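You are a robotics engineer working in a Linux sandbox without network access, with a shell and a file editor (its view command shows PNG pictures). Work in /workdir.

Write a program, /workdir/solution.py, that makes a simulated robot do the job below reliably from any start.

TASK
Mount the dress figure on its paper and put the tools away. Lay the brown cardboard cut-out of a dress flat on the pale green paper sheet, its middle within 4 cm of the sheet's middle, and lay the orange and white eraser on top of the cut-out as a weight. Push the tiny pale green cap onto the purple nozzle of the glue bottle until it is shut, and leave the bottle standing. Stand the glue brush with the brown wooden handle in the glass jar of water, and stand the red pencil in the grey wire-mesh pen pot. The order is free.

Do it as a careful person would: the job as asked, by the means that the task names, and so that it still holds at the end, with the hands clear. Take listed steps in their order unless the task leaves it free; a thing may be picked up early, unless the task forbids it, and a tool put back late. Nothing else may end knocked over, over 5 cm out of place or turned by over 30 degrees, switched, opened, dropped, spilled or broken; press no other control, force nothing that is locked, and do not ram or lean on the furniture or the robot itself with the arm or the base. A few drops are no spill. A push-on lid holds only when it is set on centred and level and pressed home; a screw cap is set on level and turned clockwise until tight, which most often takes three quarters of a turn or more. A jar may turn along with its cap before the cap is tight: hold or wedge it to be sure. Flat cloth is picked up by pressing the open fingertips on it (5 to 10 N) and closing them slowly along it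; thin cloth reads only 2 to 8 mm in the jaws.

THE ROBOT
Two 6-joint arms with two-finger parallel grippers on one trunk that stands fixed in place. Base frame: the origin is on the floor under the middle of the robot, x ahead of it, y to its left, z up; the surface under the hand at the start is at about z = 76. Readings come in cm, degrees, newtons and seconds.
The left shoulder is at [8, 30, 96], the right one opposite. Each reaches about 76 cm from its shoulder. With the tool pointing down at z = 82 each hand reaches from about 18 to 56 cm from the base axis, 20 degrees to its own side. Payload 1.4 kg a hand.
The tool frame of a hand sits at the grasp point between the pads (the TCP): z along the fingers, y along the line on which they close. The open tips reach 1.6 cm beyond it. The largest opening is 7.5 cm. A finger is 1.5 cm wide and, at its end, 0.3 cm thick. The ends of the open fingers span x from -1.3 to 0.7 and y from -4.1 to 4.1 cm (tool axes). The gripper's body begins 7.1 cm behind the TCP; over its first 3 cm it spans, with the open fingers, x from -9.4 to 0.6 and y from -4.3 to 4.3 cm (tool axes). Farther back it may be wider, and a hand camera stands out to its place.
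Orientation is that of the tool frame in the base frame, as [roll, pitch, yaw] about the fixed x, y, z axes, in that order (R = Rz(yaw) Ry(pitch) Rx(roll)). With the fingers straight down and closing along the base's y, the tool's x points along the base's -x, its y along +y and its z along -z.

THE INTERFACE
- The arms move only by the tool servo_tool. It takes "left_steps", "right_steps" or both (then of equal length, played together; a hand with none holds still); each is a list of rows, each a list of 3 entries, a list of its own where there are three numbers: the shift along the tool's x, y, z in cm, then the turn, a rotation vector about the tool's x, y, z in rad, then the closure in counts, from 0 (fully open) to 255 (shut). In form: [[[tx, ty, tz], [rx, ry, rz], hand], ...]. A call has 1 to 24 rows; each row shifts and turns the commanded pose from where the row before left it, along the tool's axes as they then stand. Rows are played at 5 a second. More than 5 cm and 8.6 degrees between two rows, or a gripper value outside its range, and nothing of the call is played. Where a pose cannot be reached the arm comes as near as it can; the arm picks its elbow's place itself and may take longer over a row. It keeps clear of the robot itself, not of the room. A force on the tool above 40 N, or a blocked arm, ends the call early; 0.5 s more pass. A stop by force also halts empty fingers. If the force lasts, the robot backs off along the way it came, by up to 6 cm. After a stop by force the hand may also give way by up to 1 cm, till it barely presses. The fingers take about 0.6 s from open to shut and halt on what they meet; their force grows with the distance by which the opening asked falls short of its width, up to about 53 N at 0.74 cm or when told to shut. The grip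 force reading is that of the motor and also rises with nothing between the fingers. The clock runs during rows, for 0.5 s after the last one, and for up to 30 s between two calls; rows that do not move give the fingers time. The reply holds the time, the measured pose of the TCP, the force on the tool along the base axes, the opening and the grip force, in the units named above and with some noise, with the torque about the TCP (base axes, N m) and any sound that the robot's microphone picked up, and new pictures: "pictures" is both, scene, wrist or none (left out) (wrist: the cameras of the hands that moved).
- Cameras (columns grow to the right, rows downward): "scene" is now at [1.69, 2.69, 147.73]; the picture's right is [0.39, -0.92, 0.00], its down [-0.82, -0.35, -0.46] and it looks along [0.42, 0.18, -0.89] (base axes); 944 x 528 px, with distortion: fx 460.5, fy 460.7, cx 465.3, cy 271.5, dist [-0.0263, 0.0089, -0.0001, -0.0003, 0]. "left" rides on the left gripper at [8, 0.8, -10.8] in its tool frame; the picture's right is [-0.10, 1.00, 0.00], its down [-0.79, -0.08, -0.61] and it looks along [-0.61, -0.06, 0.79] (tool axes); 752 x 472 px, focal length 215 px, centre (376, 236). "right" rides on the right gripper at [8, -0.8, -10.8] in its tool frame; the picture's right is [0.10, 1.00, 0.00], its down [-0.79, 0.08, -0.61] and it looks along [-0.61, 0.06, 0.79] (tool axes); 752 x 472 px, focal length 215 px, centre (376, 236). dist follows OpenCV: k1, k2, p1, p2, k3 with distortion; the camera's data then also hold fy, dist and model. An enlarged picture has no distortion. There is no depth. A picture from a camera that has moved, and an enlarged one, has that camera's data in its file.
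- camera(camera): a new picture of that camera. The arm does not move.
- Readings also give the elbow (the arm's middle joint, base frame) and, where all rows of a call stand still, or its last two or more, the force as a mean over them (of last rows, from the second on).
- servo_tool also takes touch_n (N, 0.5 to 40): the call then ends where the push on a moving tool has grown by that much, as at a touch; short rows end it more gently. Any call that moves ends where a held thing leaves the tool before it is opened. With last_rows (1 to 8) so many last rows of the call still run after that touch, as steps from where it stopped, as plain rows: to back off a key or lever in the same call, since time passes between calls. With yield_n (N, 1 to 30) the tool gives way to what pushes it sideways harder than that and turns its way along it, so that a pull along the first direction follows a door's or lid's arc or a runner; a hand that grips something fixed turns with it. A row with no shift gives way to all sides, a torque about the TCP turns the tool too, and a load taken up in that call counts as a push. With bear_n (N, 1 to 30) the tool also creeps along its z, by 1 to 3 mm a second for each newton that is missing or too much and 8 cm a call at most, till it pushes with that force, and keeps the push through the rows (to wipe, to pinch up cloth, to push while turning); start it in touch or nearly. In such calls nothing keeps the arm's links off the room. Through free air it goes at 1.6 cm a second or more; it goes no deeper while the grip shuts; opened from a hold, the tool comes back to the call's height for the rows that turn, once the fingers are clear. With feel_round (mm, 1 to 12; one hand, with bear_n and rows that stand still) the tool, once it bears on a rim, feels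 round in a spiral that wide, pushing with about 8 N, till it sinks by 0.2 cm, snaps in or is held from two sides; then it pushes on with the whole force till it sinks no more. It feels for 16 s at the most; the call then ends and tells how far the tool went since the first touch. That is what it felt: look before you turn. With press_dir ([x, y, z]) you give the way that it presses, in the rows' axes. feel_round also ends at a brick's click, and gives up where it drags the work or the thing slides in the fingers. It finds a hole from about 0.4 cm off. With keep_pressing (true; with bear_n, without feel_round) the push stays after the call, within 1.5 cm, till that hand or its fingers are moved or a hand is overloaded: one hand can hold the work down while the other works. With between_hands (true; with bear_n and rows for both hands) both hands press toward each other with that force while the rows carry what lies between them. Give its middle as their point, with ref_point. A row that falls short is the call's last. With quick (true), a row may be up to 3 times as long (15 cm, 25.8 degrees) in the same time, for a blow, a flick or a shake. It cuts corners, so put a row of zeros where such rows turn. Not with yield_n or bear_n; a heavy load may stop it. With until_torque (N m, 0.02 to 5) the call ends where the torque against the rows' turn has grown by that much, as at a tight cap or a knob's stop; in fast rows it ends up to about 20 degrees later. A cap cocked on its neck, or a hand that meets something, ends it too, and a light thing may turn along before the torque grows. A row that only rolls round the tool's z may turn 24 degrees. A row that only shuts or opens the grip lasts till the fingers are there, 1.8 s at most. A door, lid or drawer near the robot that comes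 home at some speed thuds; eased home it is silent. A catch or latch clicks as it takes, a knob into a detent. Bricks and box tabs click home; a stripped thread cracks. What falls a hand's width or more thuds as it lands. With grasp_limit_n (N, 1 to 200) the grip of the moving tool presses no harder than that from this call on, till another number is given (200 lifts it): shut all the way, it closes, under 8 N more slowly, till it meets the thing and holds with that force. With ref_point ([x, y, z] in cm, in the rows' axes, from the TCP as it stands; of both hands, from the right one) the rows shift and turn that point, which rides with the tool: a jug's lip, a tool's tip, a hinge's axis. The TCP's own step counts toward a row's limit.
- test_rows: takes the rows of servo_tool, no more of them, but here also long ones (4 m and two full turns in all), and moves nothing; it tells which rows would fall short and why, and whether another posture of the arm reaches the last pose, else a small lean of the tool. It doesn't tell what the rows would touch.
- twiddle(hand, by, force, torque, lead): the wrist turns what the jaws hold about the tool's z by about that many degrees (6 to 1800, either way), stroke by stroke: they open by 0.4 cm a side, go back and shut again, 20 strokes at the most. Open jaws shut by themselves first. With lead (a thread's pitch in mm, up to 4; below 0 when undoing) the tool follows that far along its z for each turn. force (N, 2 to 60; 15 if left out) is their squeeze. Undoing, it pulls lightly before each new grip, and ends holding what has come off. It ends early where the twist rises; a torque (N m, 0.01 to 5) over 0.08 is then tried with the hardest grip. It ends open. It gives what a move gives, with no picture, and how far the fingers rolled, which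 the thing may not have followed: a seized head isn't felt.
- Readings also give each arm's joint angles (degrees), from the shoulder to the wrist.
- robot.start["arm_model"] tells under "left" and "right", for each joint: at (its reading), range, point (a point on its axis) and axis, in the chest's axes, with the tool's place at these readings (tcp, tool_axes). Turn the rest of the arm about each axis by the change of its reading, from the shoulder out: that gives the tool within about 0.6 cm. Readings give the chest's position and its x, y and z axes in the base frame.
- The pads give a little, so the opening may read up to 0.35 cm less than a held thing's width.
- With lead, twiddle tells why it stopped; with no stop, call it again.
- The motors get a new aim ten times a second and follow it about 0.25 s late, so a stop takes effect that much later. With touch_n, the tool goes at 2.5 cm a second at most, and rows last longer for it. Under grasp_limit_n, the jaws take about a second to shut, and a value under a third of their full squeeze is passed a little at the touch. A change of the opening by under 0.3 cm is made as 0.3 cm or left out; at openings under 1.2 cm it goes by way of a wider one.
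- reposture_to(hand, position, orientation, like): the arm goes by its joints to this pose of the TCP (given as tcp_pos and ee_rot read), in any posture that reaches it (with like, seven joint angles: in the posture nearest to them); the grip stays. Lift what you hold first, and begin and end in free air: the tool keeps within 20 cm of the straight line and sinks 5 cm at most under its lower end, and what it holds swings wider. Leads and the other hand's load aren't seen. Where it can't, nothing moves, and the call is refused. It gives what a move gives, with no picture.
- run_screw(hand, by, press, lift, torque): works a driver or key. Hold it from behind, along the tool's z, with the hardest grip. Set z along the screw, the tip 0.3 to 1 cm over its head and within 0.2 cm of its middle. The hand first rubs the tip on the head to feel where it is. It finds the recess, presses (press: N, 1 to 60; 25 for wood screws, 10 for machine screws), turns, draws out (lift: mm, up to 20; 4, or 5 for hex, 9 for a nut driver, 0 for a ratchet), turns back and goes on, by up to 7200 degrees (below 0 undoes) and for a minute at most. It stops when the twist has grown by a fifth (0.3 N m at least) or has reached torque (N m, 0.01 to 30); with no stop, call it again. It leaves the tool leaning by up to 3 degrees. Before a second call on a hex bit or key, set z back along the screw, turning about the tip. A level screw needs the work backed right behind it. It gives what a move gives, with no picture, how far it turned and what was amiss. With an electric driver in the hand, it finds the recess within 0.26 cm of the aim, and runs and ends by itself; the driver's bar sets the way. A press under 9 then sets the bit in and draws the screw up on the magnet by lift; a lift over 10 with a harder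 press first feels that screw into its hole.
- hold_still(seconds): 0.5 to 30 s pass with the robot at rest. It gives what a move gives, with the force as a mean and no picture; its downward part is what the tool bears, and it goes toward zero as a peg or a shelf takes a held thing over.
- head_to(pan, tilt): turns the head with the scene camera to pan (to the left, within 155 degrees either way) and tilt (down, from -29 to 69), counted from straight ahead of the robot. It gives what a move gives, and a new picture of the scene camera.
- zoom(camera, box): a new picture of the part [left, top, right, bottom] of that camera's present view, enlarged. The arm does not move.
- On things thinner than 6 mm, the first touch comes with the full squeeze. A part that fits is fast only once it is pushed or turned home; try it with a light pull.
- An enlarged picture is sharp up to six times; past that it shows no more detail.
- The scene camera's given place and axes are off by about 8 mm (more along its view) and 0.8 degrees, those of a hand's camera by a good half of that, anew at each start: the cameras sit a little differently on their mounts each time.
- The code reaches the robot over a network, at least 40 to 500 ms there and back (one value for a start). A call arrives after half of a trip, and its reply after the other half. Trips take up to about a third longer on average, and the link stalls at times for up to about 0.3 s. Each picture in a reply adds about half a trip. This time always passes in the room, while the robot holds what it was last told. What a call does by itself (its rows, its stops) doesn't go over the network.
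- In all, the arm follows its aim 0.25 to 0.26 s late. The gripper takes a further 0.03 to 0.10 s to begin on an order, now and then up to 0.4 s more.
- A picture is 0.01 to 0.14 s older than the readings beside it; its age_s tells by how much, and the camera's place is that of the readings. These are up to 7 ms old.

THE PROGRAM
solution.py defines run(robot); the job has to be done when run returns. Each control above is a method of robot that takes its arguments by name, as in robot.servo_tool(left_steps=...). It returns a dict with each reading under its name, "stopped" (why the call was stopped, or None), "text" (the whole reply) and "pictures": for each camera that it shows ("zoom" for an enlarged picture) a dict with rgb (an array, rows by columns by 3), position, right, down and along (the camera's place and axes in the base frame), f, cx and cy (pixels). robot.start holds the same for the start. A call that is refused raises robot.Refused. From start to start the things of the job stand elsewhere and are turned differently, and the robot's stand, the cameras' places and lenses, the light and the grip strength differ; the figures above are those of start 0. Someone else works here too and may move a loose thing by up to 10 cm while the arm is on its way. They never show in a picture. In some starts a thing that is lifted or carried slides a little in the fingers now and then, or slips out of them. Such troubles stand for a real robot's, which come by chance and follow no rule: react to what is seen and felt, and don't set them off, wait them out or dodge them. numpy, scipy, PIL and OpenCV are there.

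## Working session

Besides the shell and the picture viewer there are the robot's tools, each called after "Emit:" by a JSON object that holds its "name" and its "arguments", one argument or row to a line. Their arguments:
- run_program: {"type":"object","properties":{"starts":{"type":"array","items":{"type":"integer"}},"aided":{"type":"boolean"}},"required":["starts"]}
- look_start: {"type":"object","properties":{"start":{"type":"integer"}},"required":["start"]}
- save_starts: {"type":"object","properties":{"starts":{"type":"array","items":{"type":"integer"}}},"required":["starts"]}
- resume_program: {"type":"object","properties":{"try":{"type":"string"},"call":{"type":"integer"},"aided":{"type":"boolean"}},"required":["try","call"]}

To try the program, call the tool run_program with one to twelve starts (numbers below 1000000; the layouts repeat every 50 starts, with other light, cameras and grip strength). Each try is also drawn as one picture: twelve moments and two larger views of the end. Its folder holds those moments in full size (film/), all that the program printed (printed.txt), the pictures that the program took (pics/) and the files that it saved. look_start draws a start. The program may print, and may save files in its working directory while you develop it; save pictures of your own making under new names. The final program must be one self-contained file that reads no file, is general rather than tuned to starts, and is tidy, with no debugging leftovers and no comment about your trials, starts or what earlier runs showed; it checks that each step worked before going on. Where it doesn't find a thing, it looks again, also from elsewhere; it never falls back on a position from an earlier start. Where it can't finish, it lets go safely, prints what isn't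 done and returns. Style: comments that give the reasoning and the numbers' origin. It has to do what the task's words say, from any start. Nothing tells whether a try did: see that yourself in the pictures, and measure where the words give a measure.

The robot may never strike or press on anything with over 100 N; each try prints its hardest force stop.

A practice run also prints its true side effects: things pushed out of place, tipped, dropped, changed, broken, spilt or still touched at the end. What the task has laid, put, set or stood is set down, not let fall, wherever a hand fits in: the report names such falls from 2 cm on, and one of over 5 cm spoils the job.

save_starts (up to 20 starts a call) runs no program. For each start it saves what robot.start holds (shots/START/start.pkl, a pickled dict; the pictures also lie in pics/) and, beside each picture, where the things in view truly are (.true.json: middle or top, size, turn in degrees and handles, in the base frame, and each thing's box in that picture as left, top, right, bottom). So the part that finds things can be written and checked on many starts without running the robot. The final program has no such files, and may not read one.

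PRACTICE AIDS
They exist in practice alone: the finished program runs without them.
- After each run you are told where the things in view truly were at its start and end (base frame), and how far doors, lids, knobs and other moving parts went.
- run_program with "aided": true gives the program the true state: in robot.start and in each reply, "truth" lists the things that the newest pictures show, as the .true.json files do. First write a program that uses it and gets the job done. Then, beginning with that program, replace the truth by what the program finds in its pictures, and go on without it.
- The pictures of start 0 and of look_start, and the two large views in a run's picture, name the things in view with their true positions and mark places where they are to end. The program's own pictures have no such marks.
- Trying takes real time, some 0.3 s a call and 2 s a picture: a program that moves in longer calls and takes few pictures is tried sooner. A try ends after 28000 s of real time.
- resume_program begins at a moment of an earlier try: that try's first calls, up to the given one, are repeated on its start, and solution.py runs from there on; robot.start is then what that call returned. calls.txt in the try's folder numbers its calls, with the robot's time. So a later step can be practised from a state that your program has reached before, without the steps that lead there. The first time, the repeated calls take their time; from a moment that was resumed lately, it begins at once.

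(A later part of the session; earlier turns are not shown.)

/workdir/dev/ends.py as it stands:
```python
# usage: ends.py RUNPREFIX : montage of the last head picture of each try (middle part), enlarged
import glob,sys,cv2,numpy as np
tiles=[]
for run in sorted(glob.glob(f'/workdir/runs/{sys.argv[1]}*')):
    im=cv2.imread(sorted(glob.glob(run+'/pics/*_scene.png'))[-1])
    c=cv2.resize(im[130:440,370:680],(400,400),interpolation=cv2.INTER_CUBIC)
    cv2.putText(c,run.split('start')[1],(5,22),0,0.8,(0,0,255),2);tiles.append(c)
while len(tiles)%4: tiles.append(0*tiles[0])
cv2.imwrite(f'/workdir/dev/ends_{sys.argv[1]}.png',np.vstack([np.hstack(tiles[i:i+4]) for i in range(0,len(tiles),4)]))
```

Emit:
{"name": "run_program", "arguments": {
  "starts": [539,540,541,542,543,544,545,546,547,548]
}}

```text
start 539: the program ran to its end; ended at 351 s after 194 calls; force stops 0; side effects: none; picture: runs/060_start539/film.png
truly, at the start (base frame, cm): cardboard dress cut-out middle [45.0, -15.0, 76.2], turned 0.0 degrees; green paper sheet middle [29.0, -12.0, 76.2], its own corners [[18.1, 2.6, 76.1], [18.9, -27.0, 77.0], [39.9, -26.3, 77.4], [39.1, 3.1, 76.1]], 100% lying open; eraser middle [43.0, -1.7, 76.6], turned 43.0 degrees; glue bottle middle [38.8, 14.9, 82.4], turned -51.0 degrees; glue brush middle [38.8, 41.3, 76.6], turned -2.0 degrees; brush water jar middle [61.2, 0.1, 80.4], turned -153.0 degrees; pencil middle [28.5, 28.9, 76.4], turned -37.0 degrees; pen pot middle [52.2, 20.4, 80.9], turned 72.0 degrees; masking tape roll middle [60.0, 35.0, 76.9], turned -90.0 degrees; glue bottle cap middle [33.0, 10.0, 77.1], turned -90.0 degrees; rolled paper rose middle [52.0, -53.5, 76.6], turned -90.0 degrees; rolled paper rose middle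 [58.5, -52.5, 76.6], turned -90.0 degrees; cardboard base middle [29.9, 59.8, 76.5], turned 0.0 degrees; rolled paper rose middle [56.5, -57.5, 76.6], turned -90.0 degrees; photo frame middle [72.6, 26.6, 76.5], turned -90.0 degrees; lake photo middle [51.5, 61.5, 76.1], its own corners [[46.3, 64.1, 76.0], [47.1, 57.7, 76.0], [56.7, 58.9, 76.0], [55.9, 65.3, 76.0]], 100% lying open
truly, at the end (base frame, cm): cardboard dress cut-out middle [28.7, -12.6, 76.2], turned -87.0 degrees; green paper sheet middle [29.0, -12.1, 76.1], its own corners [[18.0, 2.3, 76.1], [19.0, -27.2, 77.0], [40.0, -26.4, 77.4], [39.0, 3.0, 76.1]], 100% lying open; eraser middle [29.2, -12.5, 76.9], turned 4.0 degrees; glue bottle middle [38.8, 14.9, 82.4], turned -51.0 degrees; glue brush middle [62.5, -1.5, 84.3], turned 133.0 degrees; brush water jar middle [61.2, 0.1, 80.4], turned -153.0 degrees; pencil middle [53.1, 19.1, 83.6], turned -50.0 degrees; pen pot middle [52.2, 20.4, 80.9], turned 72.0 degrees; cardboard base middle [29.9, 59.8, 76.5], turned 0.0 degrees; lake photo middle [51.5, 61.5, 76.1], its own corners [[46.3, 64.1, 76.0], [47.1, 57.7, 76.0], [56.7, 58.9, 76.0], [55.9, 65.3, 76.0]], 100% lying open
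truly, parts that move: glue gun stand turns from 0 (shut) to 95 (open) degrees: 0.2 at the start, 0.2 to 0.2 on the way, 0.2 at the end; printer power key slides from 0 (shut) to 2 (open) mm: -0 at the start, -0 to -0 on the way, -0 at the end; printer print key slides from 0 (shut) to 2 (open) mm: -0 at the start, -0 to -0 on the way, -0 at the end
Looking again: the cut-out is not to be seen from above
Done: all five steps are checked.

start 540: the program ran to its end; ended at 330 s after 152 calls; force stops 0; side effects: none; picture: runs/060_start540/film.png
truly, at the start (base frame, cm): cardboard dress cut-out middle [51.1, -17.3, 76.2], turned 169.0 degrees; green paper sheet middle [29.0, -12.0, 76.2], its own corners [[18.1, 2.6, 76.1], [18.9, -27.0, 77.0], [39.9, -26.3, 77.4], [39.1, 3.1, 76.1]], 100% lying open; eraser middle [62.2, -15.9, 76.6], turned 118.0 degrees; glue bottle middle [47.2, 10.3, 82.4], turned 45.0 degrees; glue brush middle [45.2, 37.9, 76.6], turned -162.0 degrees; brush water jar middle [64.8, -0.1, 80.4], turned 143.0 degrees; pencil middle [26.0, 19.8, 76.4], turned 127.0 degrees; pen pot middle [46.4, 20.4, 80.9], turned -45.0 degrees; masking tape roll middle [60.0, 35.0, 76.9], turned -90.0 degrees; glue bottle cap middle [33.0, 10.0, 77.1], turned -90.0 degrees; rolled paper rose middle [52.0, -53.5, 76.6], turned -90.0 degrees; rolled paper rose middle [58.5, -52.5, 76.6], turned -90.0 degrees; cardboard base middle [29.9, 59.8, 76.5], turned 0.0 degrees; rolled paper rose middle [56.5, -57.5, 76.6], turned -90.0 degrees; photo frame middle [72.6, 26.6, 76.5], turned -90.0 degrees; lake photo middle [51.5, 61.5, 76.1], its own corners [[46.3, 64.1, 76.0], [47.1, 57.7, 76.0], [56.7, 58.9, 76.0], [55.9, 65.3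, 76.0]], 100% lying open
truly, at the end (base frame, cm): cardboard dress cut-out middle [29.1, -12.1, 76.2], turned 130.0 degrees; green paper sheet middle [29.0, -12.0, 76.1], its own corners [[18.0, 2.6, 76.1], [18.9, -27.0, 77.0], [39.9, -26.3, 77.4], [39.0, 3.2, 76.2]], 100% lying open; eraser middle [30.3, -10.9, 76.9], turned 46.0 degrees; glue bottle middle [47.2, 10.3, 82.4], turned 45.0 degrees; glue brush middle [65.9, -1.9, 84.3], turned 124.0 degrees; brush water jar middle [64.8, -0.1, 80.4], turned 143.0 degrees; pencil middle [46.9, 18.9, 83.5], turned 100.0 degrees; pen pot middle [46.4, 20.4, 80.9], turned -45.0 degrees; cardboard base middle [29.9, 59.8, 76.5], turned 0.0 degrees; lake photo middle [51.5, 61.5, 76.1], its own corners [[46.3, 64.1, 76.0], [47.1, 57.7, 76.0], [56.7, 58.9, 76.0], [55.9, 65.3, 76.0]], 100% lying open; rolled paper rose middle [52.0, -53.5, 76.6], turned -90.0 degrees
truly, parts that move: glue gun switch slides from 0 (shut) to 7 (open) mm: 0 at the start, 0 to 0 on the way, 0 at the end; glue gun stand turns from 0 (shut) to 95 (open) degrees: 0.2 at the start, 0.2 to 0.2 on the way, 0.2 at the end; glue gun trigger slides from 0 (shut) to 11 (open) mm: -0 at the start, -0 to -0 on the way, -0 at the end; printer power key slides from 0 (shut) to 2 (open) mm: -0 at the start, -0 to -0 on the way, -0 at the end; printer print key slides from 0 (shut) to 2 (open) mm: -0 at the start, -0 to -0 on the way, -0 at the end; printer lid turns from 0 (shut) to 105 (open) degrees: -0 at the start, -0 to -0 on the way, -0 at the end
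Done: all five steps are checked.

start 541: the program ran to its end; ended at 304 s after 151 calls; force stops 0; side effects: none; picture: runs/060_start541/film.png
truly, at the start (base frame, cm): cardboard dress cut-out middle [48.4, -24.4, 76.2], turned 98.0 degrees; green paper sheet middle [24.0, -12.0, 76.2], its own corners [[13.1, 2.6, 76.1], [13.9, -27.0, 77.0], [34.9, -26.3, 77.4], [34.1, 3.1, 76.1]], 100% lying open; eraser middle [47.9, -12.6, 76.6], turned -80.0 degrees; glue bottle middle [42.7, 11.4, 82.4], turned -164.0 degrees; glue brush middle [43.7, 29.7, 76.6], turned 91.0 degrees; brush water jar middle [39.1, -2.5, 80.4], turned 0.0 degrees; pencil middle [27.2, 30.5, 76.4], turned -157.0 degrees; pen pot middle [59.2, 9.2, 80.9], turned -8.0 degrees; masking tape roll middle [55.0, 35.0, 76.9], turned -90.0 degrees; glue bottle cap middle [28.0, 10.0, 77.1], turned -90.0 degrees; rolled paper rose middle [47.0, -53.5, 76.6], turned -90.0 degrees; rolled paper rose middle [53.5, -52.5, 76.6], turned -90.0 degrees; photo frame middle [67.6, 26.6, 76.5], turned -90.0 degrees; rolled paper rose middle [51.5, -57.5, 76.6], turned -90.0 degrees; wooden star middle [61.0, -52.2, 76.2], turned -80.0 degrees; lake photo middle [46.5, 61.5, 76.1], its own corners [[41.3, 64.1, 76.0], [42.1, 57.7, 76.0], [51.7, 58.9, 76.0], [50.9, 65.3, 76.0]], 100% lying open
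truly, at the end (base frame, cm): cardboard dress cut-out middle [24.3, -11.7, 76.2], turned 162.0 degrees; green paper sheet middle [23.7, -11.7, 76.1], its own corners [[13.4, 3.3, 76.1], [12.9, -26.3, 77.0], [33.9, -26.5, 77.4], [34.4, 3.0, 76.2]], 100% lying open; eraser middle [24.6, -10.1, 76.9], turned 76.0 degrees; glue bottle middle [42.6, 11.4, 82.4], turned -164.0 degrees; glue brush middle [40.9, -3.6, 84.4], turned 146.0 degrees; brush water jar middle [39.1, -2.5, 80.4], turned 0.0 degrees; pencil middle [59.8, 7.8, 83.4], turned 114.0 degrees; pen pot middle [59.2, 9.2, 80.9], turned -8.0 degrees; cardboard base middle [24.9, 59.8, 76.5], turned 0.0 degrees; lake photo middle [46.5, 61.5, 76.1], its own corners [[41.3, 64.1, 76.0], [42.1, 57.7, 76.0], [51.7, 58.9, 76.0], [50.9, 65.3, 76.0]], 100% lying open; rolled paper rose middle [47.0, -53.5, 76.6], turned -90.0 degrees; poppies photo middle [47.5, 71.0, 76.2], its own corners [[43.2, 74.9, 76.0], [42.2, 68.6, 76.0], [51.8, 67.1, 76.0], [52.8, 73.4, 76.0]], 100% lying open; rolled paper rose middle [51.5, -57.5, 76.6], turned -90.0 degrees
truly, parts that move: glue gun stand turns from 0 (shut) to 95 (open) degrees: 0.2 at the start, 0.2 to 0.2 on the way, 0.2 at the end; printer power key slides from 0 (shut) to 2 (open) mm: -0 at the start, -0 to -0 on the way, -0 at the end; printer print key slides from 0 (shut) to 2 (open) mm: -0 at the start, -0 to -0 on the way, -0 at the end; glue stick in the gun slides from 0 (shut) to 52 (open) mm: 0 at the start, 0 to 0 on the way, 0 at the end; glue gun switch slides from 0 (shut) to 7 (open) mm: 0 at the start, 0 to 0 on the way, 0 at the end; printer lid turns from 0 (shut) to 105 (open) degrees: -0 at the start, -0 to -0 on the way, -0 at the end
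Done: all five steps are checked.

start 542: the program ran to its end; ended at 359 s after 181 calls; force stops 0; side effects: none; picture: runs/060_start542/film.png
truly, at the start (base frame, cm): cardboard dress cut-out middle [58.5, -19.6, 76.2], turned -93.0 degrees; green paper sheet middle [34.0, -7.0, 76.2], its own corners [[23.1, 7.6, 76.1], [23.9, -22.0, 77.0], [44.9, -21.3, 77.4], [44.1, 8.1, 76.1]], 100% lying open; eraser middle [71.0, 1.5, 76.6], turned -89.0 degrees; glue bottle middle [49.6, 14.6, 82.4], turned 9.0 degrees; glue brush middle [50.8, 36.7, 76.6], turned 76.0 degrees; brush water jar middle [52.0, 4.9, 80.4], turned -57.0 degrees; pencil middle [40.8, 35.4, 76.4], turned -57.0 degrees; pen pot middle [66.3, 14.9, 80.9], turned -70.0 degrees; glue bottle cap middle [38.0, 15.0, 77.1], turned -90.0 degrees; masking tape roll middle [65.0, 40.0, 76.9], turned -90.0 degrees; rolled paper rose middle [61.5, -52.5, 76.6], turned -90.0 degrees; cardboard base middle [34.9, 64.8, 76.5], turned 0.0 degrees; wooden star middle [71.0, -47.2, 76.2], turned -80.0 degrees; wooden star middle [69.6, -52.6, 76.2], turned -50.0 degrees; photo frame middle [77.6, 31.6, 76.5], turned -90.0 degrees; lake photo middle [56.5, 66.5, 76.1], its own corners [[51.3, 69.1, 76.0], [52.1, 62.7, 76.0], [61.7, 63.9, 76.0], [60.9, 70.3, 76.0]], 100% lying open
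truly, at the end (base frame, cm): cardboard dress cut-out middle [33.5, -6.8, 76.2], turned -46.0 degrees; green paper sheet middle [34.0, -6.9, 76.1], its own corners [[23.1, 7.6, 76.1], [23.9, -21.9, 77.0], [44.8, -21.3, 77.4], [44.1, 8.2, 76.2]], 100% lying open; eraser middle [33.2, -7.6, 76.9], turned 63.0 degrees; glue bottle middle [49.6, 14.6, 82.4], turned 9.0 degrees; glue brush middle [53.9, 5.6, 84.3], turned -164.0 degrees; brush water jar middle [52.0, 4.9, 80.4], turned -57.0 degrees; pencil middle [67.4, 13.8, 83.5], turned 139.0 degrees; pen pot middle [66.3, 14.9, 80.9], turned -70.0 degrees; cardboard base middle [34.9, 64.8, 76.5], turned 0.0 degrees
truly, parts that move: glue gun stand turns from 0 (shut) to 95 (open) degrees: 0.2 at the start, 0.2 to 0.2 on the way, 0.2 at the end; glue stick in the gun slides from 0 (shut) to 52 (open) mm: 0 at the start, 0 to 0 on the way, 0 at the end; printer print key slides from 0 (shut) to 2 (open) mm: -0 at the start, -0 to -0 on the way, -0 at the end; printer lid turns from 0 (shut) to 105 (open) degrees: -0 at the start, -0 to -0 on the way, -0 at the end; printer power key slides from 0 (shut) to 2 (open) mm: -0 at the start, -0 to -0 on the way, -0 at the end
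Done: all five steps are checked.

start 543: the program ran to its end; ended at 302 s after 161 calls; force stops 0; side effects: none; picture: runs/060_start543/film.png
truly, at the start (base frame, cm): cardboard dress cut-out middle [50.6, -24.4, 76.2], turned -69.0 degrees; green paper sheet middle [29.0, -12.0, 76.2], its own corners [[18.1, 2.6, 76.1], [18.9, -27.0, 77.0], [39.9, -26.3, 77.4], [39.1, 3.1, 76.1]], 100% lying open; eraser middle [63.5, -10.7, 76.6], turned 93.0 degrees; glue bottle middle [43.5, 6.6, 82.4], turned 140.0 degrees; glue brush middle [44.4, 38.7, 76.6], turned -150.0 degrees; brush water jar middle [54.1, -3.7, 80.4], turned -14.0 degrees; pencil middle [26.4, 20.0, 76.4], turned -4.0 degrees; pen pot middle [56.4, 14.5, 80.9], turned 156.0 degrees; masking tape roll middle [60.0, 35.0, 76.9], turned -90.0 degrees; glue bottle cap middle [33.0, 10.0, 77.1], turned -90.0 degrees; rolled paper rose middle [52.0, -53.5, 76.6], turned -90.0 degrees; rolled paper rose middle [58.5, -52.5, 76.6], turned -90.0 degrees; cardboard base middle [29.9, 59.8, 76.5], turned 0.0 degrees; rolled paper rose middle [56.5, -57.5, 76.6], turned -90.0 degrees; photo frame middle [72.6, 26.6, 76.5], turned -90.0 degrees; lake photo middle [51.5, 61.5, 76.1], its own corners [[46.3, 64.1, 76.0], [47.1, 57.7, 76.0], [56.7, 58.9, 76.0], [55.9, 65.3, 76.0]], 100% lying open
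truly, at the end (base frame, cm): cardboard dress cut-out middle [28.7, -12.5, 76.2], turned -151.0 degrees; green paper sheet middle [28.7, -12.1, 76.1], its own corners [[17.5, 2.2, 76.2], [19.0, -27.3, 77.0], [39.9, -26.2, 77.4], [38.5, 3.2, 76.1]], 100% lying open; eraser middle [28.7, -13.3, 77.0], turned -82.0 degrees; glue bottle middle [43.5, 6.6, 82.4], turned 140.0 degrees; glue brush middle [55.0, -5.6, 84.3], turned 114.0 degrees; brush water jar middle [54.1, -3.7, 80.4], turned -14.0 degrees; pencil middle [56.7, 12.9, 83.6], turned -77.0 degrees; pen pot middle [56.4, 14.5, 80.9], turned 156.0 degrees; cardboard base middle [29.9, 59.8, 76.5], turned 0.0 degrees; lake photo middle [51.5, 61.5, 76.1], its own corners [[46.3, 64.1, 76.0], [47.1, 57.7, 76.0], [56.7, 58.9, 76.0], [55.9, 65.3, 76.0]], 100% lying open; rolled paper rose middle [52.0, -53.5, 76.6], turned -90.0 degrees
truly, parts that move: glue gun switch slides from 0 (shut) to 7 (open) mm: 0 at the start, 0 to 0 on the way, 0 at the end; glue gun stand turns from 0 (shut) to 95 (open) degrees: 0.2 at the start, 0.2 to 0.2 on the way, 0.2 at the end; glue gun trigger slides from 0 (shut) to 11 (open) mm: -0 at the start, -0 to -0 on the way, -0 at the end; printer print key slides from 0 (shut) to 2 (open) mm: -0 at the start, -0 to -0 on the way, -0 at the end; printer power key slides from 0 (shut) to 2 (open) mm: -0 at the start, -0 to -0 on the way, -0 at the end
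Looking again: the brush is not to be seen from above
Done: all five steps are checked.

start 544: the program ran to its end; ended at 326 s after 164 calls; force stops 0; side effects: none; picture: runs/060_start544/film.png
truly, at the start (base frame, cm): cardboard dress cut-out middle [48.4, -19.1, 76.2], turned 165.0 degrees; green paper sheet middle [29.0, -7.0, 76.2], its own corners [[18.1, 7.6, 76.1], [18.9, -22.0, 77.0], [39.9, -21.3, 77.4], [39.1, 8.1, 76.1]], 100% lying open; eraser middle [59.4, -5.0, 76.6], turned 110.0 degrees; glue bottle middle [44.6, 10.1, 82.4], turned -178.0 degrees; glue brush middle [35.8, 39.8, 76.6], turned -27.0 degrees; brush water jar middle [53.0, 4.3, 80.4], turned 34.0 degrees; pencil middle [53.0, 25.8, 76.4], turned 14.0 degrees; pen pot middle [54.0, 17.5, 80.9], turned 82.0 degrees; glue bottle cap middle [33.0, 15.0, 77.1], turned -90.0 degrees; rolled paper rose middle [52.0, -48.5, 76.6], turned -90.0 degrees; masking tape roll middle [60.0, 40.0, 76.9], turned -90.0 degrees; rolled paper rose middle [56.5, -52.5, 76.6], turned -90.0 degrees; wooden star middle [66.0, -47.2, 76.2], turned -80.0 degrees; photo frame middle [72.6, 31.6, 76.5], turned -90.0 degrees; wooden star middle [64.6, -52.6, 76.2], turned -50.0 degrees; cardboard base middle [29.9, 64.8, 76.5], turned 0.0 degrees
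truly, at the end (base frame, cm): cardboard dress cut-out middle [28.5, -8.1, 76.2], turned 34.0 degrees; green paper sheet middle [28.5, -7.2, 76.1], its own corners [[17.3, 7.1, 76.2], [18.7, -22.4, 77.0], [39.6, -21.3, 77.4], [38.3, 8.1, 76.1]], 100% lying open; eraser middle [28.4, -8.4, 76.9], turned 141.0 degrees; glue bottle middle [44.6, 10.1, 82.4], turned -178.0 degrees; glue brush middle [54.7, 5.4, 84.3], turned -142.0 degrees; brush water jar middle [53.0, 4.3, 80.4], turned 34.0 degrees; pencil middle [54.6, 16.0, 83.6], turned -64.0 degrees; pen pot middle [54.0, 17.5, 80.9], turned 82.0 degrees; cardboard base middle [29.9, 64.8, 76.5], turned 0.0 degrees; lake photo middle [51.5, 66.5, 76.1], its own corners [[46.3, 69.1, 76.0], [47.1, 62.7, 76.0], [56.7, 63.9, 76.0], [55.9, 70.3, 76.0]], 100% lying open
truly, parts that move: glue gun switch slides from 0 (shut) to 7 (open) mm: 0 at the start, 0 to 0 on the way, 0 at the end; glue gun stand turns from 0 (shut) to 95 (open) degrees: 0.2 at the start, 0.2 to 0.2 on the way, 0.2 at the end; glue stick in the gun slides from 0 (shut) to 52 (open) mm: 0 at the start, 0 to 0 on the way, 0 at the end; glue gun trigger slides from 0 (shut) to 11 (open) mm: -0 at the start, -0 to -0 on the way, -0 at the end; printer power key slides from 0 (shut) to 2 (open) mm: -0 at the start, -0 to -0 on the way, -0 at the end; printer print key slides from 0 (shut) to 2 (open) mm: -0 at the start, -0 to -0 on the way, -0 at the end
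Done: all five steps are checked.

start 545: the program ran to its end; ended at 312 s after 173 calls; force stops 0; side effects: none; picture: runs/060_start545/film.png
truly, at the start (base frame, cm): cardboard dress cut-out middle [51.8, -12.4, 76.2], turned -77.0 degrees; green paper sheet middle [24.0, -7.0, 76.2], its own corners [[13.1, 7.6, 76.1], [13.9, -22.0, 77.0], [34.9, -21.3, 77.4], [34.1, 8.1, 76.1]], 100% lying open; eraser middle [59.0, -3.2, 76.6], turned -12.0 degrees; glue bottle middle [46.4, 13.0, 82.4], turned -4.0 degrees; glue brush middle [43.5, 26.6, 76.6], turned -93.0 degrees; brush water jar middle [44.4, 4.9, 80.4], turned -59.0 degrees; pencil middle [29.9, 34.2, 76.4], turned 13.0 degrees; pen pot middle [56.1, 13.4, 80.9], turned 115.0 degrees; masking tape roll middle [55.0, 40.0, 76.9], turned -90.0 degrees; glue bottle cap middle [28.0, 15.0, 77.1], turned -90.0 degrees; rolled paper rose middle [47.0, -48.5, 76.6], turned -90.0 degrees; rolled paper rose middle [53.5, -47.5, 76.6], turned -90.0 degrees; rolled paper rose middle [51.5, -52.5, 76.6], turned -90.0 degrees; photo frame middle [67.6, 31.6, 76.5], turned -90.0 degrees; wooden star middle [59.6, -52.6, 76.2], turned -50.0 degrees; ruler middle [71.5, -30.0, 76.1], turned -91.0 degrees
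truly, at the end (base frame, cm): cardboard dress cut-out middle [24.6, -7.1, 76.2], turned 29.0 degrees; green paper sheet middle [24.4, -6.9, 76.1], its own corners [[13.5, 7.6, 76.2], [14.3, -22.0, 77.0], [35.3, -21.2, 77.4], [34.4, 8.2, 76.1]], 100% lying open; eraser middle [24.2, -7.0, 76.9], turned 133.0 degrees; glue bottle middle [46.4, 13.0, 82.4], turned -4.0 degrees; glue brush middle [44.8, 2.9, 84.3], turned 108.0 degrees; brush water jar middle [44.4, 4.9, 80.4], turned -60.0 degrees; pencil middle [56.1, 11.8, 83.6], turned -80.0 degrees; pen pot middle [56.1, 13.4, 80.9], turned 115.0 degrees; cardboard base middle [24.9, 64.8, 76.5], turned 0.0 degrees; lake photo middle [46.5, 66.5, 76.1], its own corners [[41.3, 69.1, 76.0], [42.1, 62.7, 76.0], [51.7, 63.9, 76.0], [50.9, 70.3, 76.0]], 100% lying open; rolled paper rose middle [47.0, -48.5, 76.6], turned -90.0 degrees; poppies photo middle [47.5, 76.0, 76.2], its own corners [[43.2, 79.9, 76.0], [42.2, 73.6, 76.0], [51.8, 72.1, 76.0], [52.8, 78.4, 76.0]], 100% lying open; rolled paper rose middle [51.5, -52.5, 76.6], turned -90.0 degrees
truly, parts that move: glue gun switch slides from 0 (shut) to 7 (open) mm: 0 at the start, 0 to 0 on the way, 0 at the end; glue gun stand turns from 0 (shut) to 95 (open) degrees: 0.2 at the start, 0.2 to 0.2 on the way, 0.2 at the end; glue gun trigger slides from 0 (shut) to 11 (open) mm: -0 at the start, -0 to -0 on the way, -0 at the end; glue stick in the gun slides from 0 (shut) to 52 (open) mm: 0 at the start, 0 to 0 on the way, 0 at the end; printer print key slides from 0 (shut) to 2 (open) mm: -0 at the start, -0 to -0 on the way, -0 at the end; printer power key slides from 0 (shut) to 2 (open) mm: -0 at the start, -0 to -0 on the way, -0 at the end; printer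 lid turns from 0 (shut) to 105 (open) degrees: -0 at the start, -0 to -0 on the way, -0 at the end
Looking again: the cut-out is not to be seen from above
Done: all five steps are checked.

start 546: the program ran to its end; ended at 337 s after 187 calls; force stops 0; side effects: none; picture: runs/060_start546/film.png
truly, at the start (base frame, cm): cardboard dress cut-out middle [49.4, -28.0, 76.2], turned 39.0 degrees; green paper sheet middle [29.0, -12.0, 76.2], its own corners [[18.1, 2.6, 76.1], [18.9, -27.0, 77.0], [39.9, -26.3, 77.4], [39.1, 3.1, 76.1]], 100% lying open; eraser middle [59.0, -5.9, 76.6], turned 76.0 degrees; glue bottle middle [54.3, 7.5, 82.4], turned -11.0 degrees; glue brush middle [31.1, 37.5, 76.6], turned 169.0 degrees; brush water jar middle [47.4, -1.4, 80.4], turned -178.0 degrees; pencil middle [30.1, 23.9, 76.4], turned 165.0 degrees; pen pot middle [56.5, 20.5, 80.9], turned -18.0 degrees; masking tape roll middle [60.0, 35.0, 76.9], turned -90.0 degrees; glue bottle cap middle [33.0, 10.0, 77.1], turned -90.0 degrees; rolled paper rose middle [52.0, -53.5, 76.6], turned -90.0 degrees; rolled paper rose middle [58.5, -52.5, 76.6], turned -90.0 degrees; cardboard base middle [29.9, 59.8, 76.5], turned 0.0 degrees; rolled paper rose middle [56.5, -57.5, 76.6], turned -90.0 degrees; photo frame middle [72.6, 26.6, 76.5], turned -90.0 degrees; lake photo middle [51.5, 61.5, 76.1], its own corners [[46.3, 64.1, 76.0], [47.1, 57.7, 76.0], [56.7, 58.9, 76.0], [55.9, 65.3, 76.0]], 100% lying open
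truly, at the end (base frame, cm): cardboard dress cut-out middle [29.3, -12.3, 76.2], turned 27.0 degrees; green paper sheet middle [29.0, -12.0, 76.1], its own corners [[18.1, 2.6, 76.2], [18.9, -27.0, 77.0], [39.8, -26.3, 77.4], [39.1, 3.1, 76.1]], 100% lying open; eraser middle [29.0, -12.3, 76.9], turned 112.0 degrees; glue bottle middle [54.2, 7.6, 82.4], turned -12.0 degrees; glue brush middle [47.9, -3.4, 84.3], turned 95.0 degrees; brush water jar middle [47.4, -1.4, 80.4], turned -178.0 degrees; pencil middle [56.7, 18.9, 83.5], turned 112.0 degrees; pen pot middle [56.5, 20.5, 80.9], turned -18.0 degrees; cardboard base middle [29.9, 59.8, 76.5], turned 0.0 degrees; lake photo middle [51.5, 61.5, 76.1], its own corners [[46.3, 64.1, 76.0], [47.1, 57.7, 76.0], [56.7, 58.9, 76.0], [55.9, 65.3, 76.0]], 100% lying open
truly, parts that move: glue gun stand turns from 0 (shut) to 95 (open) degrees: 0.2 at the start, 0.2 to 0.2 on the way, 0.2 at the end; printer print key slides from 0 (shut) to 2 (open) mm: -0 at the start, -0 to -0 on the way, -0 at the end; printer power key slides from 0 (shut) to 2 (open) mm: -0 at the start, -0 to -0 on the way, -0 at the end; glue gun switch slides from 0 (shut) to 7 (open) mm: 0 at the start, 0 to 0 on the way, 0 at the end
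Looking again: stopped in row 5 (left hand): the held thing left the tool; the commanded pose is now the measured one
Done: all five steps are checked.

start 547: the program ran to its end; ended at 322 s after 160 calls; force stops 0; side effects: none; picture: runs/060_start547/film.png
truly, at the start (base frame, cm): cardboard dress cut-out middle [48.3, -19.1, 76.2], turned 23.0 degrees; green paper sheet middle [29.0, -12.0, 76.2], its own corners [[18.1, 2.6, 76.1], [18.9, -27.0, 77.0], [39.9, -26.3, 77.4], [39.1, 3.1, 76.1]], 100% lying open; eraser middle [50.6, -2.9, 76.6], turned 80.0 degrees; glue bottle middle [37.7, 6.9, 82.4], turned -57.0 degrees; glue brush middle [28.5, 21.5, 76.6], turned 46.0 degrees; brush water jar middle [61.4, -7.8, 80.4], turned -31.0 degrees; pencil middle [49.1, 25.4, 76.4], turned -3.0 degrees; pen pot middle [49.3, 15.4, 80.9], turned 0.0 degrees; masking tape roll middle [60.0, 35.0, 76.9], turned -90.0 degrees; glue bottle cap middle [33.0, 10.0, 77.1], turned -90.0 degrees; rolled paper rose middle [52.0, -53.5, 76.6], turned -90.0 degrees; rolled paper rose middle [58.5, -52.5, 76.6], turned -90.0 degrees; cardboard base middle [29.9, 59.8, 76.5], turned 0.0 degrees; rolled paper rose middle [56.5, -57.5, 76.6], turned -90.0 degrees; photo frame middle [72.6, 26.6, 76.5], turned -90.0 degrees; lake photo middle [51.5, 61.5, 76.1], its own corners [[46.3, 64.1, 76.0], [47.1, 57.7, 76.0], [56.7, 58.9, 76.0], [55.9, 65.3, 76.0]], 100% lying open
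truly, at the end (base frame, cm): cardboard dress cut-out middle [28.8, -12.1, 76.2], turned -90.0 degrees; green paper sheet middle [29.0, -12.0, 76.1], its own corners [[18.1, 2.6, 76.1], [18.9, -27.0, 77.0], [39.9, -26.3, 77.4], [39.1, 3.1, 76.1]], 100% lying open; eraser middle [27.6, -11.4, 76.9], turned 134.0 degrees; glue bottle middle [37.7, 6.9, 82.4], turned -57.0 degrees; glue brush middle [62.0, -9.7, 84.3], turned 110.0 degrees; brush water jar middle [61.4, -7.8, 80.4], turned -31.0 degrees; pencil middle [49.5, 13.9, 83.5], turned 100.0 degrees; pen pot middle [49.3, 15.4, 80.9], turned 0.0 degrees; cardboard base middle [29.9, 59.8, 76.5], turned 0.0 degrees; lake photo middle [51.5, 61.5, 76.1], its own corners [[46.3, 64.1, 76.0], [47.1, 57.7, 76.0], [56.7, 58.9, 76.0], [55.9, 65.3, 76.0]], 100% lying open; rolled paper rose middle [52.0, -53.5, 76.6], turned -90.0 degrees
truly, parts that move: glue gun stand turns from 0 (shut) to 95 (open) degrees: 0.2 at the start, 0.2 to 0.2 on the way, 0.2 at the end; printer print key slides from 0 (shut) to 2 (open) mm: -0 at the start, -0 to -0 on the way, -0 at the end
Done: all five steps are checked.

start 548: the program ran to its end; ended at 397 s after 192 calls; force stops 0; side effects: none; picture: runs/060_start548/film.png
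truly, at the start (base frame, cm): cardboard dress cut-out middle [46.2, -27.7, 76.2], turned 14.0 degrees; green paper sheet middle [29.0, -12.0, 76.2], its own corners [[18.1, 2.6, 76.1], [18.9, -27.0, 77.0], [39.9, -26.3, 77.4], [39.1, 3.1, 76.1]], 100% lying open; eraser middle [55.0, -6.1, 76.6], turned 180.0 degrees; glue bottle middle [34.3, 15.5, 82.4], turned -164.0 degrees; glue brush middle [42.8, 38.3, 76.6], turned -85.0 degrees; brush water jar middle [56.8, 2.1, 80.4], turned 9.0 degrees; pencil middle [30.0, 26.6, 76.4], turned -43.0 degrees; pen pot middle [52.2, 15.7, 80.9], turned 7.0 degrees; masking tape roll middle [60.0, 35.0, 76.9], turned -90.0 degrees; glue bottle cap middle [33.0, 10.0, 77.1], turned -90.0 degrees; rolled paper rose middle [52.0, -53.5, 76.6], turned -90.0 degrees; rolled paper rose middle [58.5, -52.5, 76.6], turned -90.0 degrees; cardboard base middle [29.9, 59.8, 76.5], turned 0.0 degrees; rolled paper rose middle [56.5, -57.5, 76.6], turned -90.0 degrees; photo frame middle [72.6, 26.6, 76.5], turned -90.0 degrees; lake photo middle [51.5, 61.5, 76.1], its own corners [[46.3, 64.1, 76.0], [47.1, 57.7, 76.0], [56.7, 58.9, 76.0], [55.9, 65.3, 76.0]], 100% lying open
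truly, at the end (base frame, cm): cardboard dress cut-out middle [28.8, -12.0, 76.2], turned -91.0 degrees; green paper sheet middle [29.0, -12.0, 76.1], its own corners [[18.1, 2.6, 76.1], [18.9, -27.0, 77.0], [39.9, -26.3, 77.4], [39.1, 3.1, 76.1]], 100% lying open; eraser middle [28.6, -12.8, 77.0], turned -51.0 degrees; glue bottle middle [34.3, 15.5, 82.4], turned -164.0 degrees; glue brush middle [57.9, 0.4, 84.3], turned 126.0 degrees; brush water jar middle [56.8, 2.1, 80.4], turned 9.0 degrees; pencil middle [53.7, 15.0, 83.6], turned -14.0 degrees; pen pot middle [52.2, 15.7, 80.9], turned 7.0 degrees; cardboard base middle [29.9, 59.8, 76.5], turned 0.0 degrees; lake photo middle [51.5, 61.5, 76.1], its own corners [[46.3, 64.1, 76.0], [47.1, 57.7, 76.0], [56.7, 58.9, 76.0], [55.9, 65.3, 76.0]], 100% lying open
truly, parts that move: printer power key slides from 0 (shut) to 2 (open) mm: -0 at the start, -0 to -0 on the way, -0 at the end; glue gun stand turns from 0 (shut) to 95 (open) degrees: 0.2 at the start, 0.2 to 0.2 on the way, 0.2 at the end; printer print key slides from 0 (shut) to 2 (open) mm: -0 at the start, -0 to -0 on the way, -0 at the end
Looking again: the brush is not to be seen from above
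Done: all five steps are checked.
```

```bash
cd /workdir; python3 dev/ends.py 060; ls runs/060_start546 runs/060_start546/film; grep -n -i "snap\|left the tool\|thud" runs/060_start5*/calls.txt | cut -c1-220
```

```text
runs/060_start546:
calls.txt
film
film.png
pics
printed.txt
solution.py

runs/060_start546/film:
00_0s.png
01_30s.png
02_49s.png
03_73s.png
04_89s.png
05_112s.png
06_139s.png
07_174s.png
08_211s.png
09_270s.png
10_306s.png
11_337s.png
```

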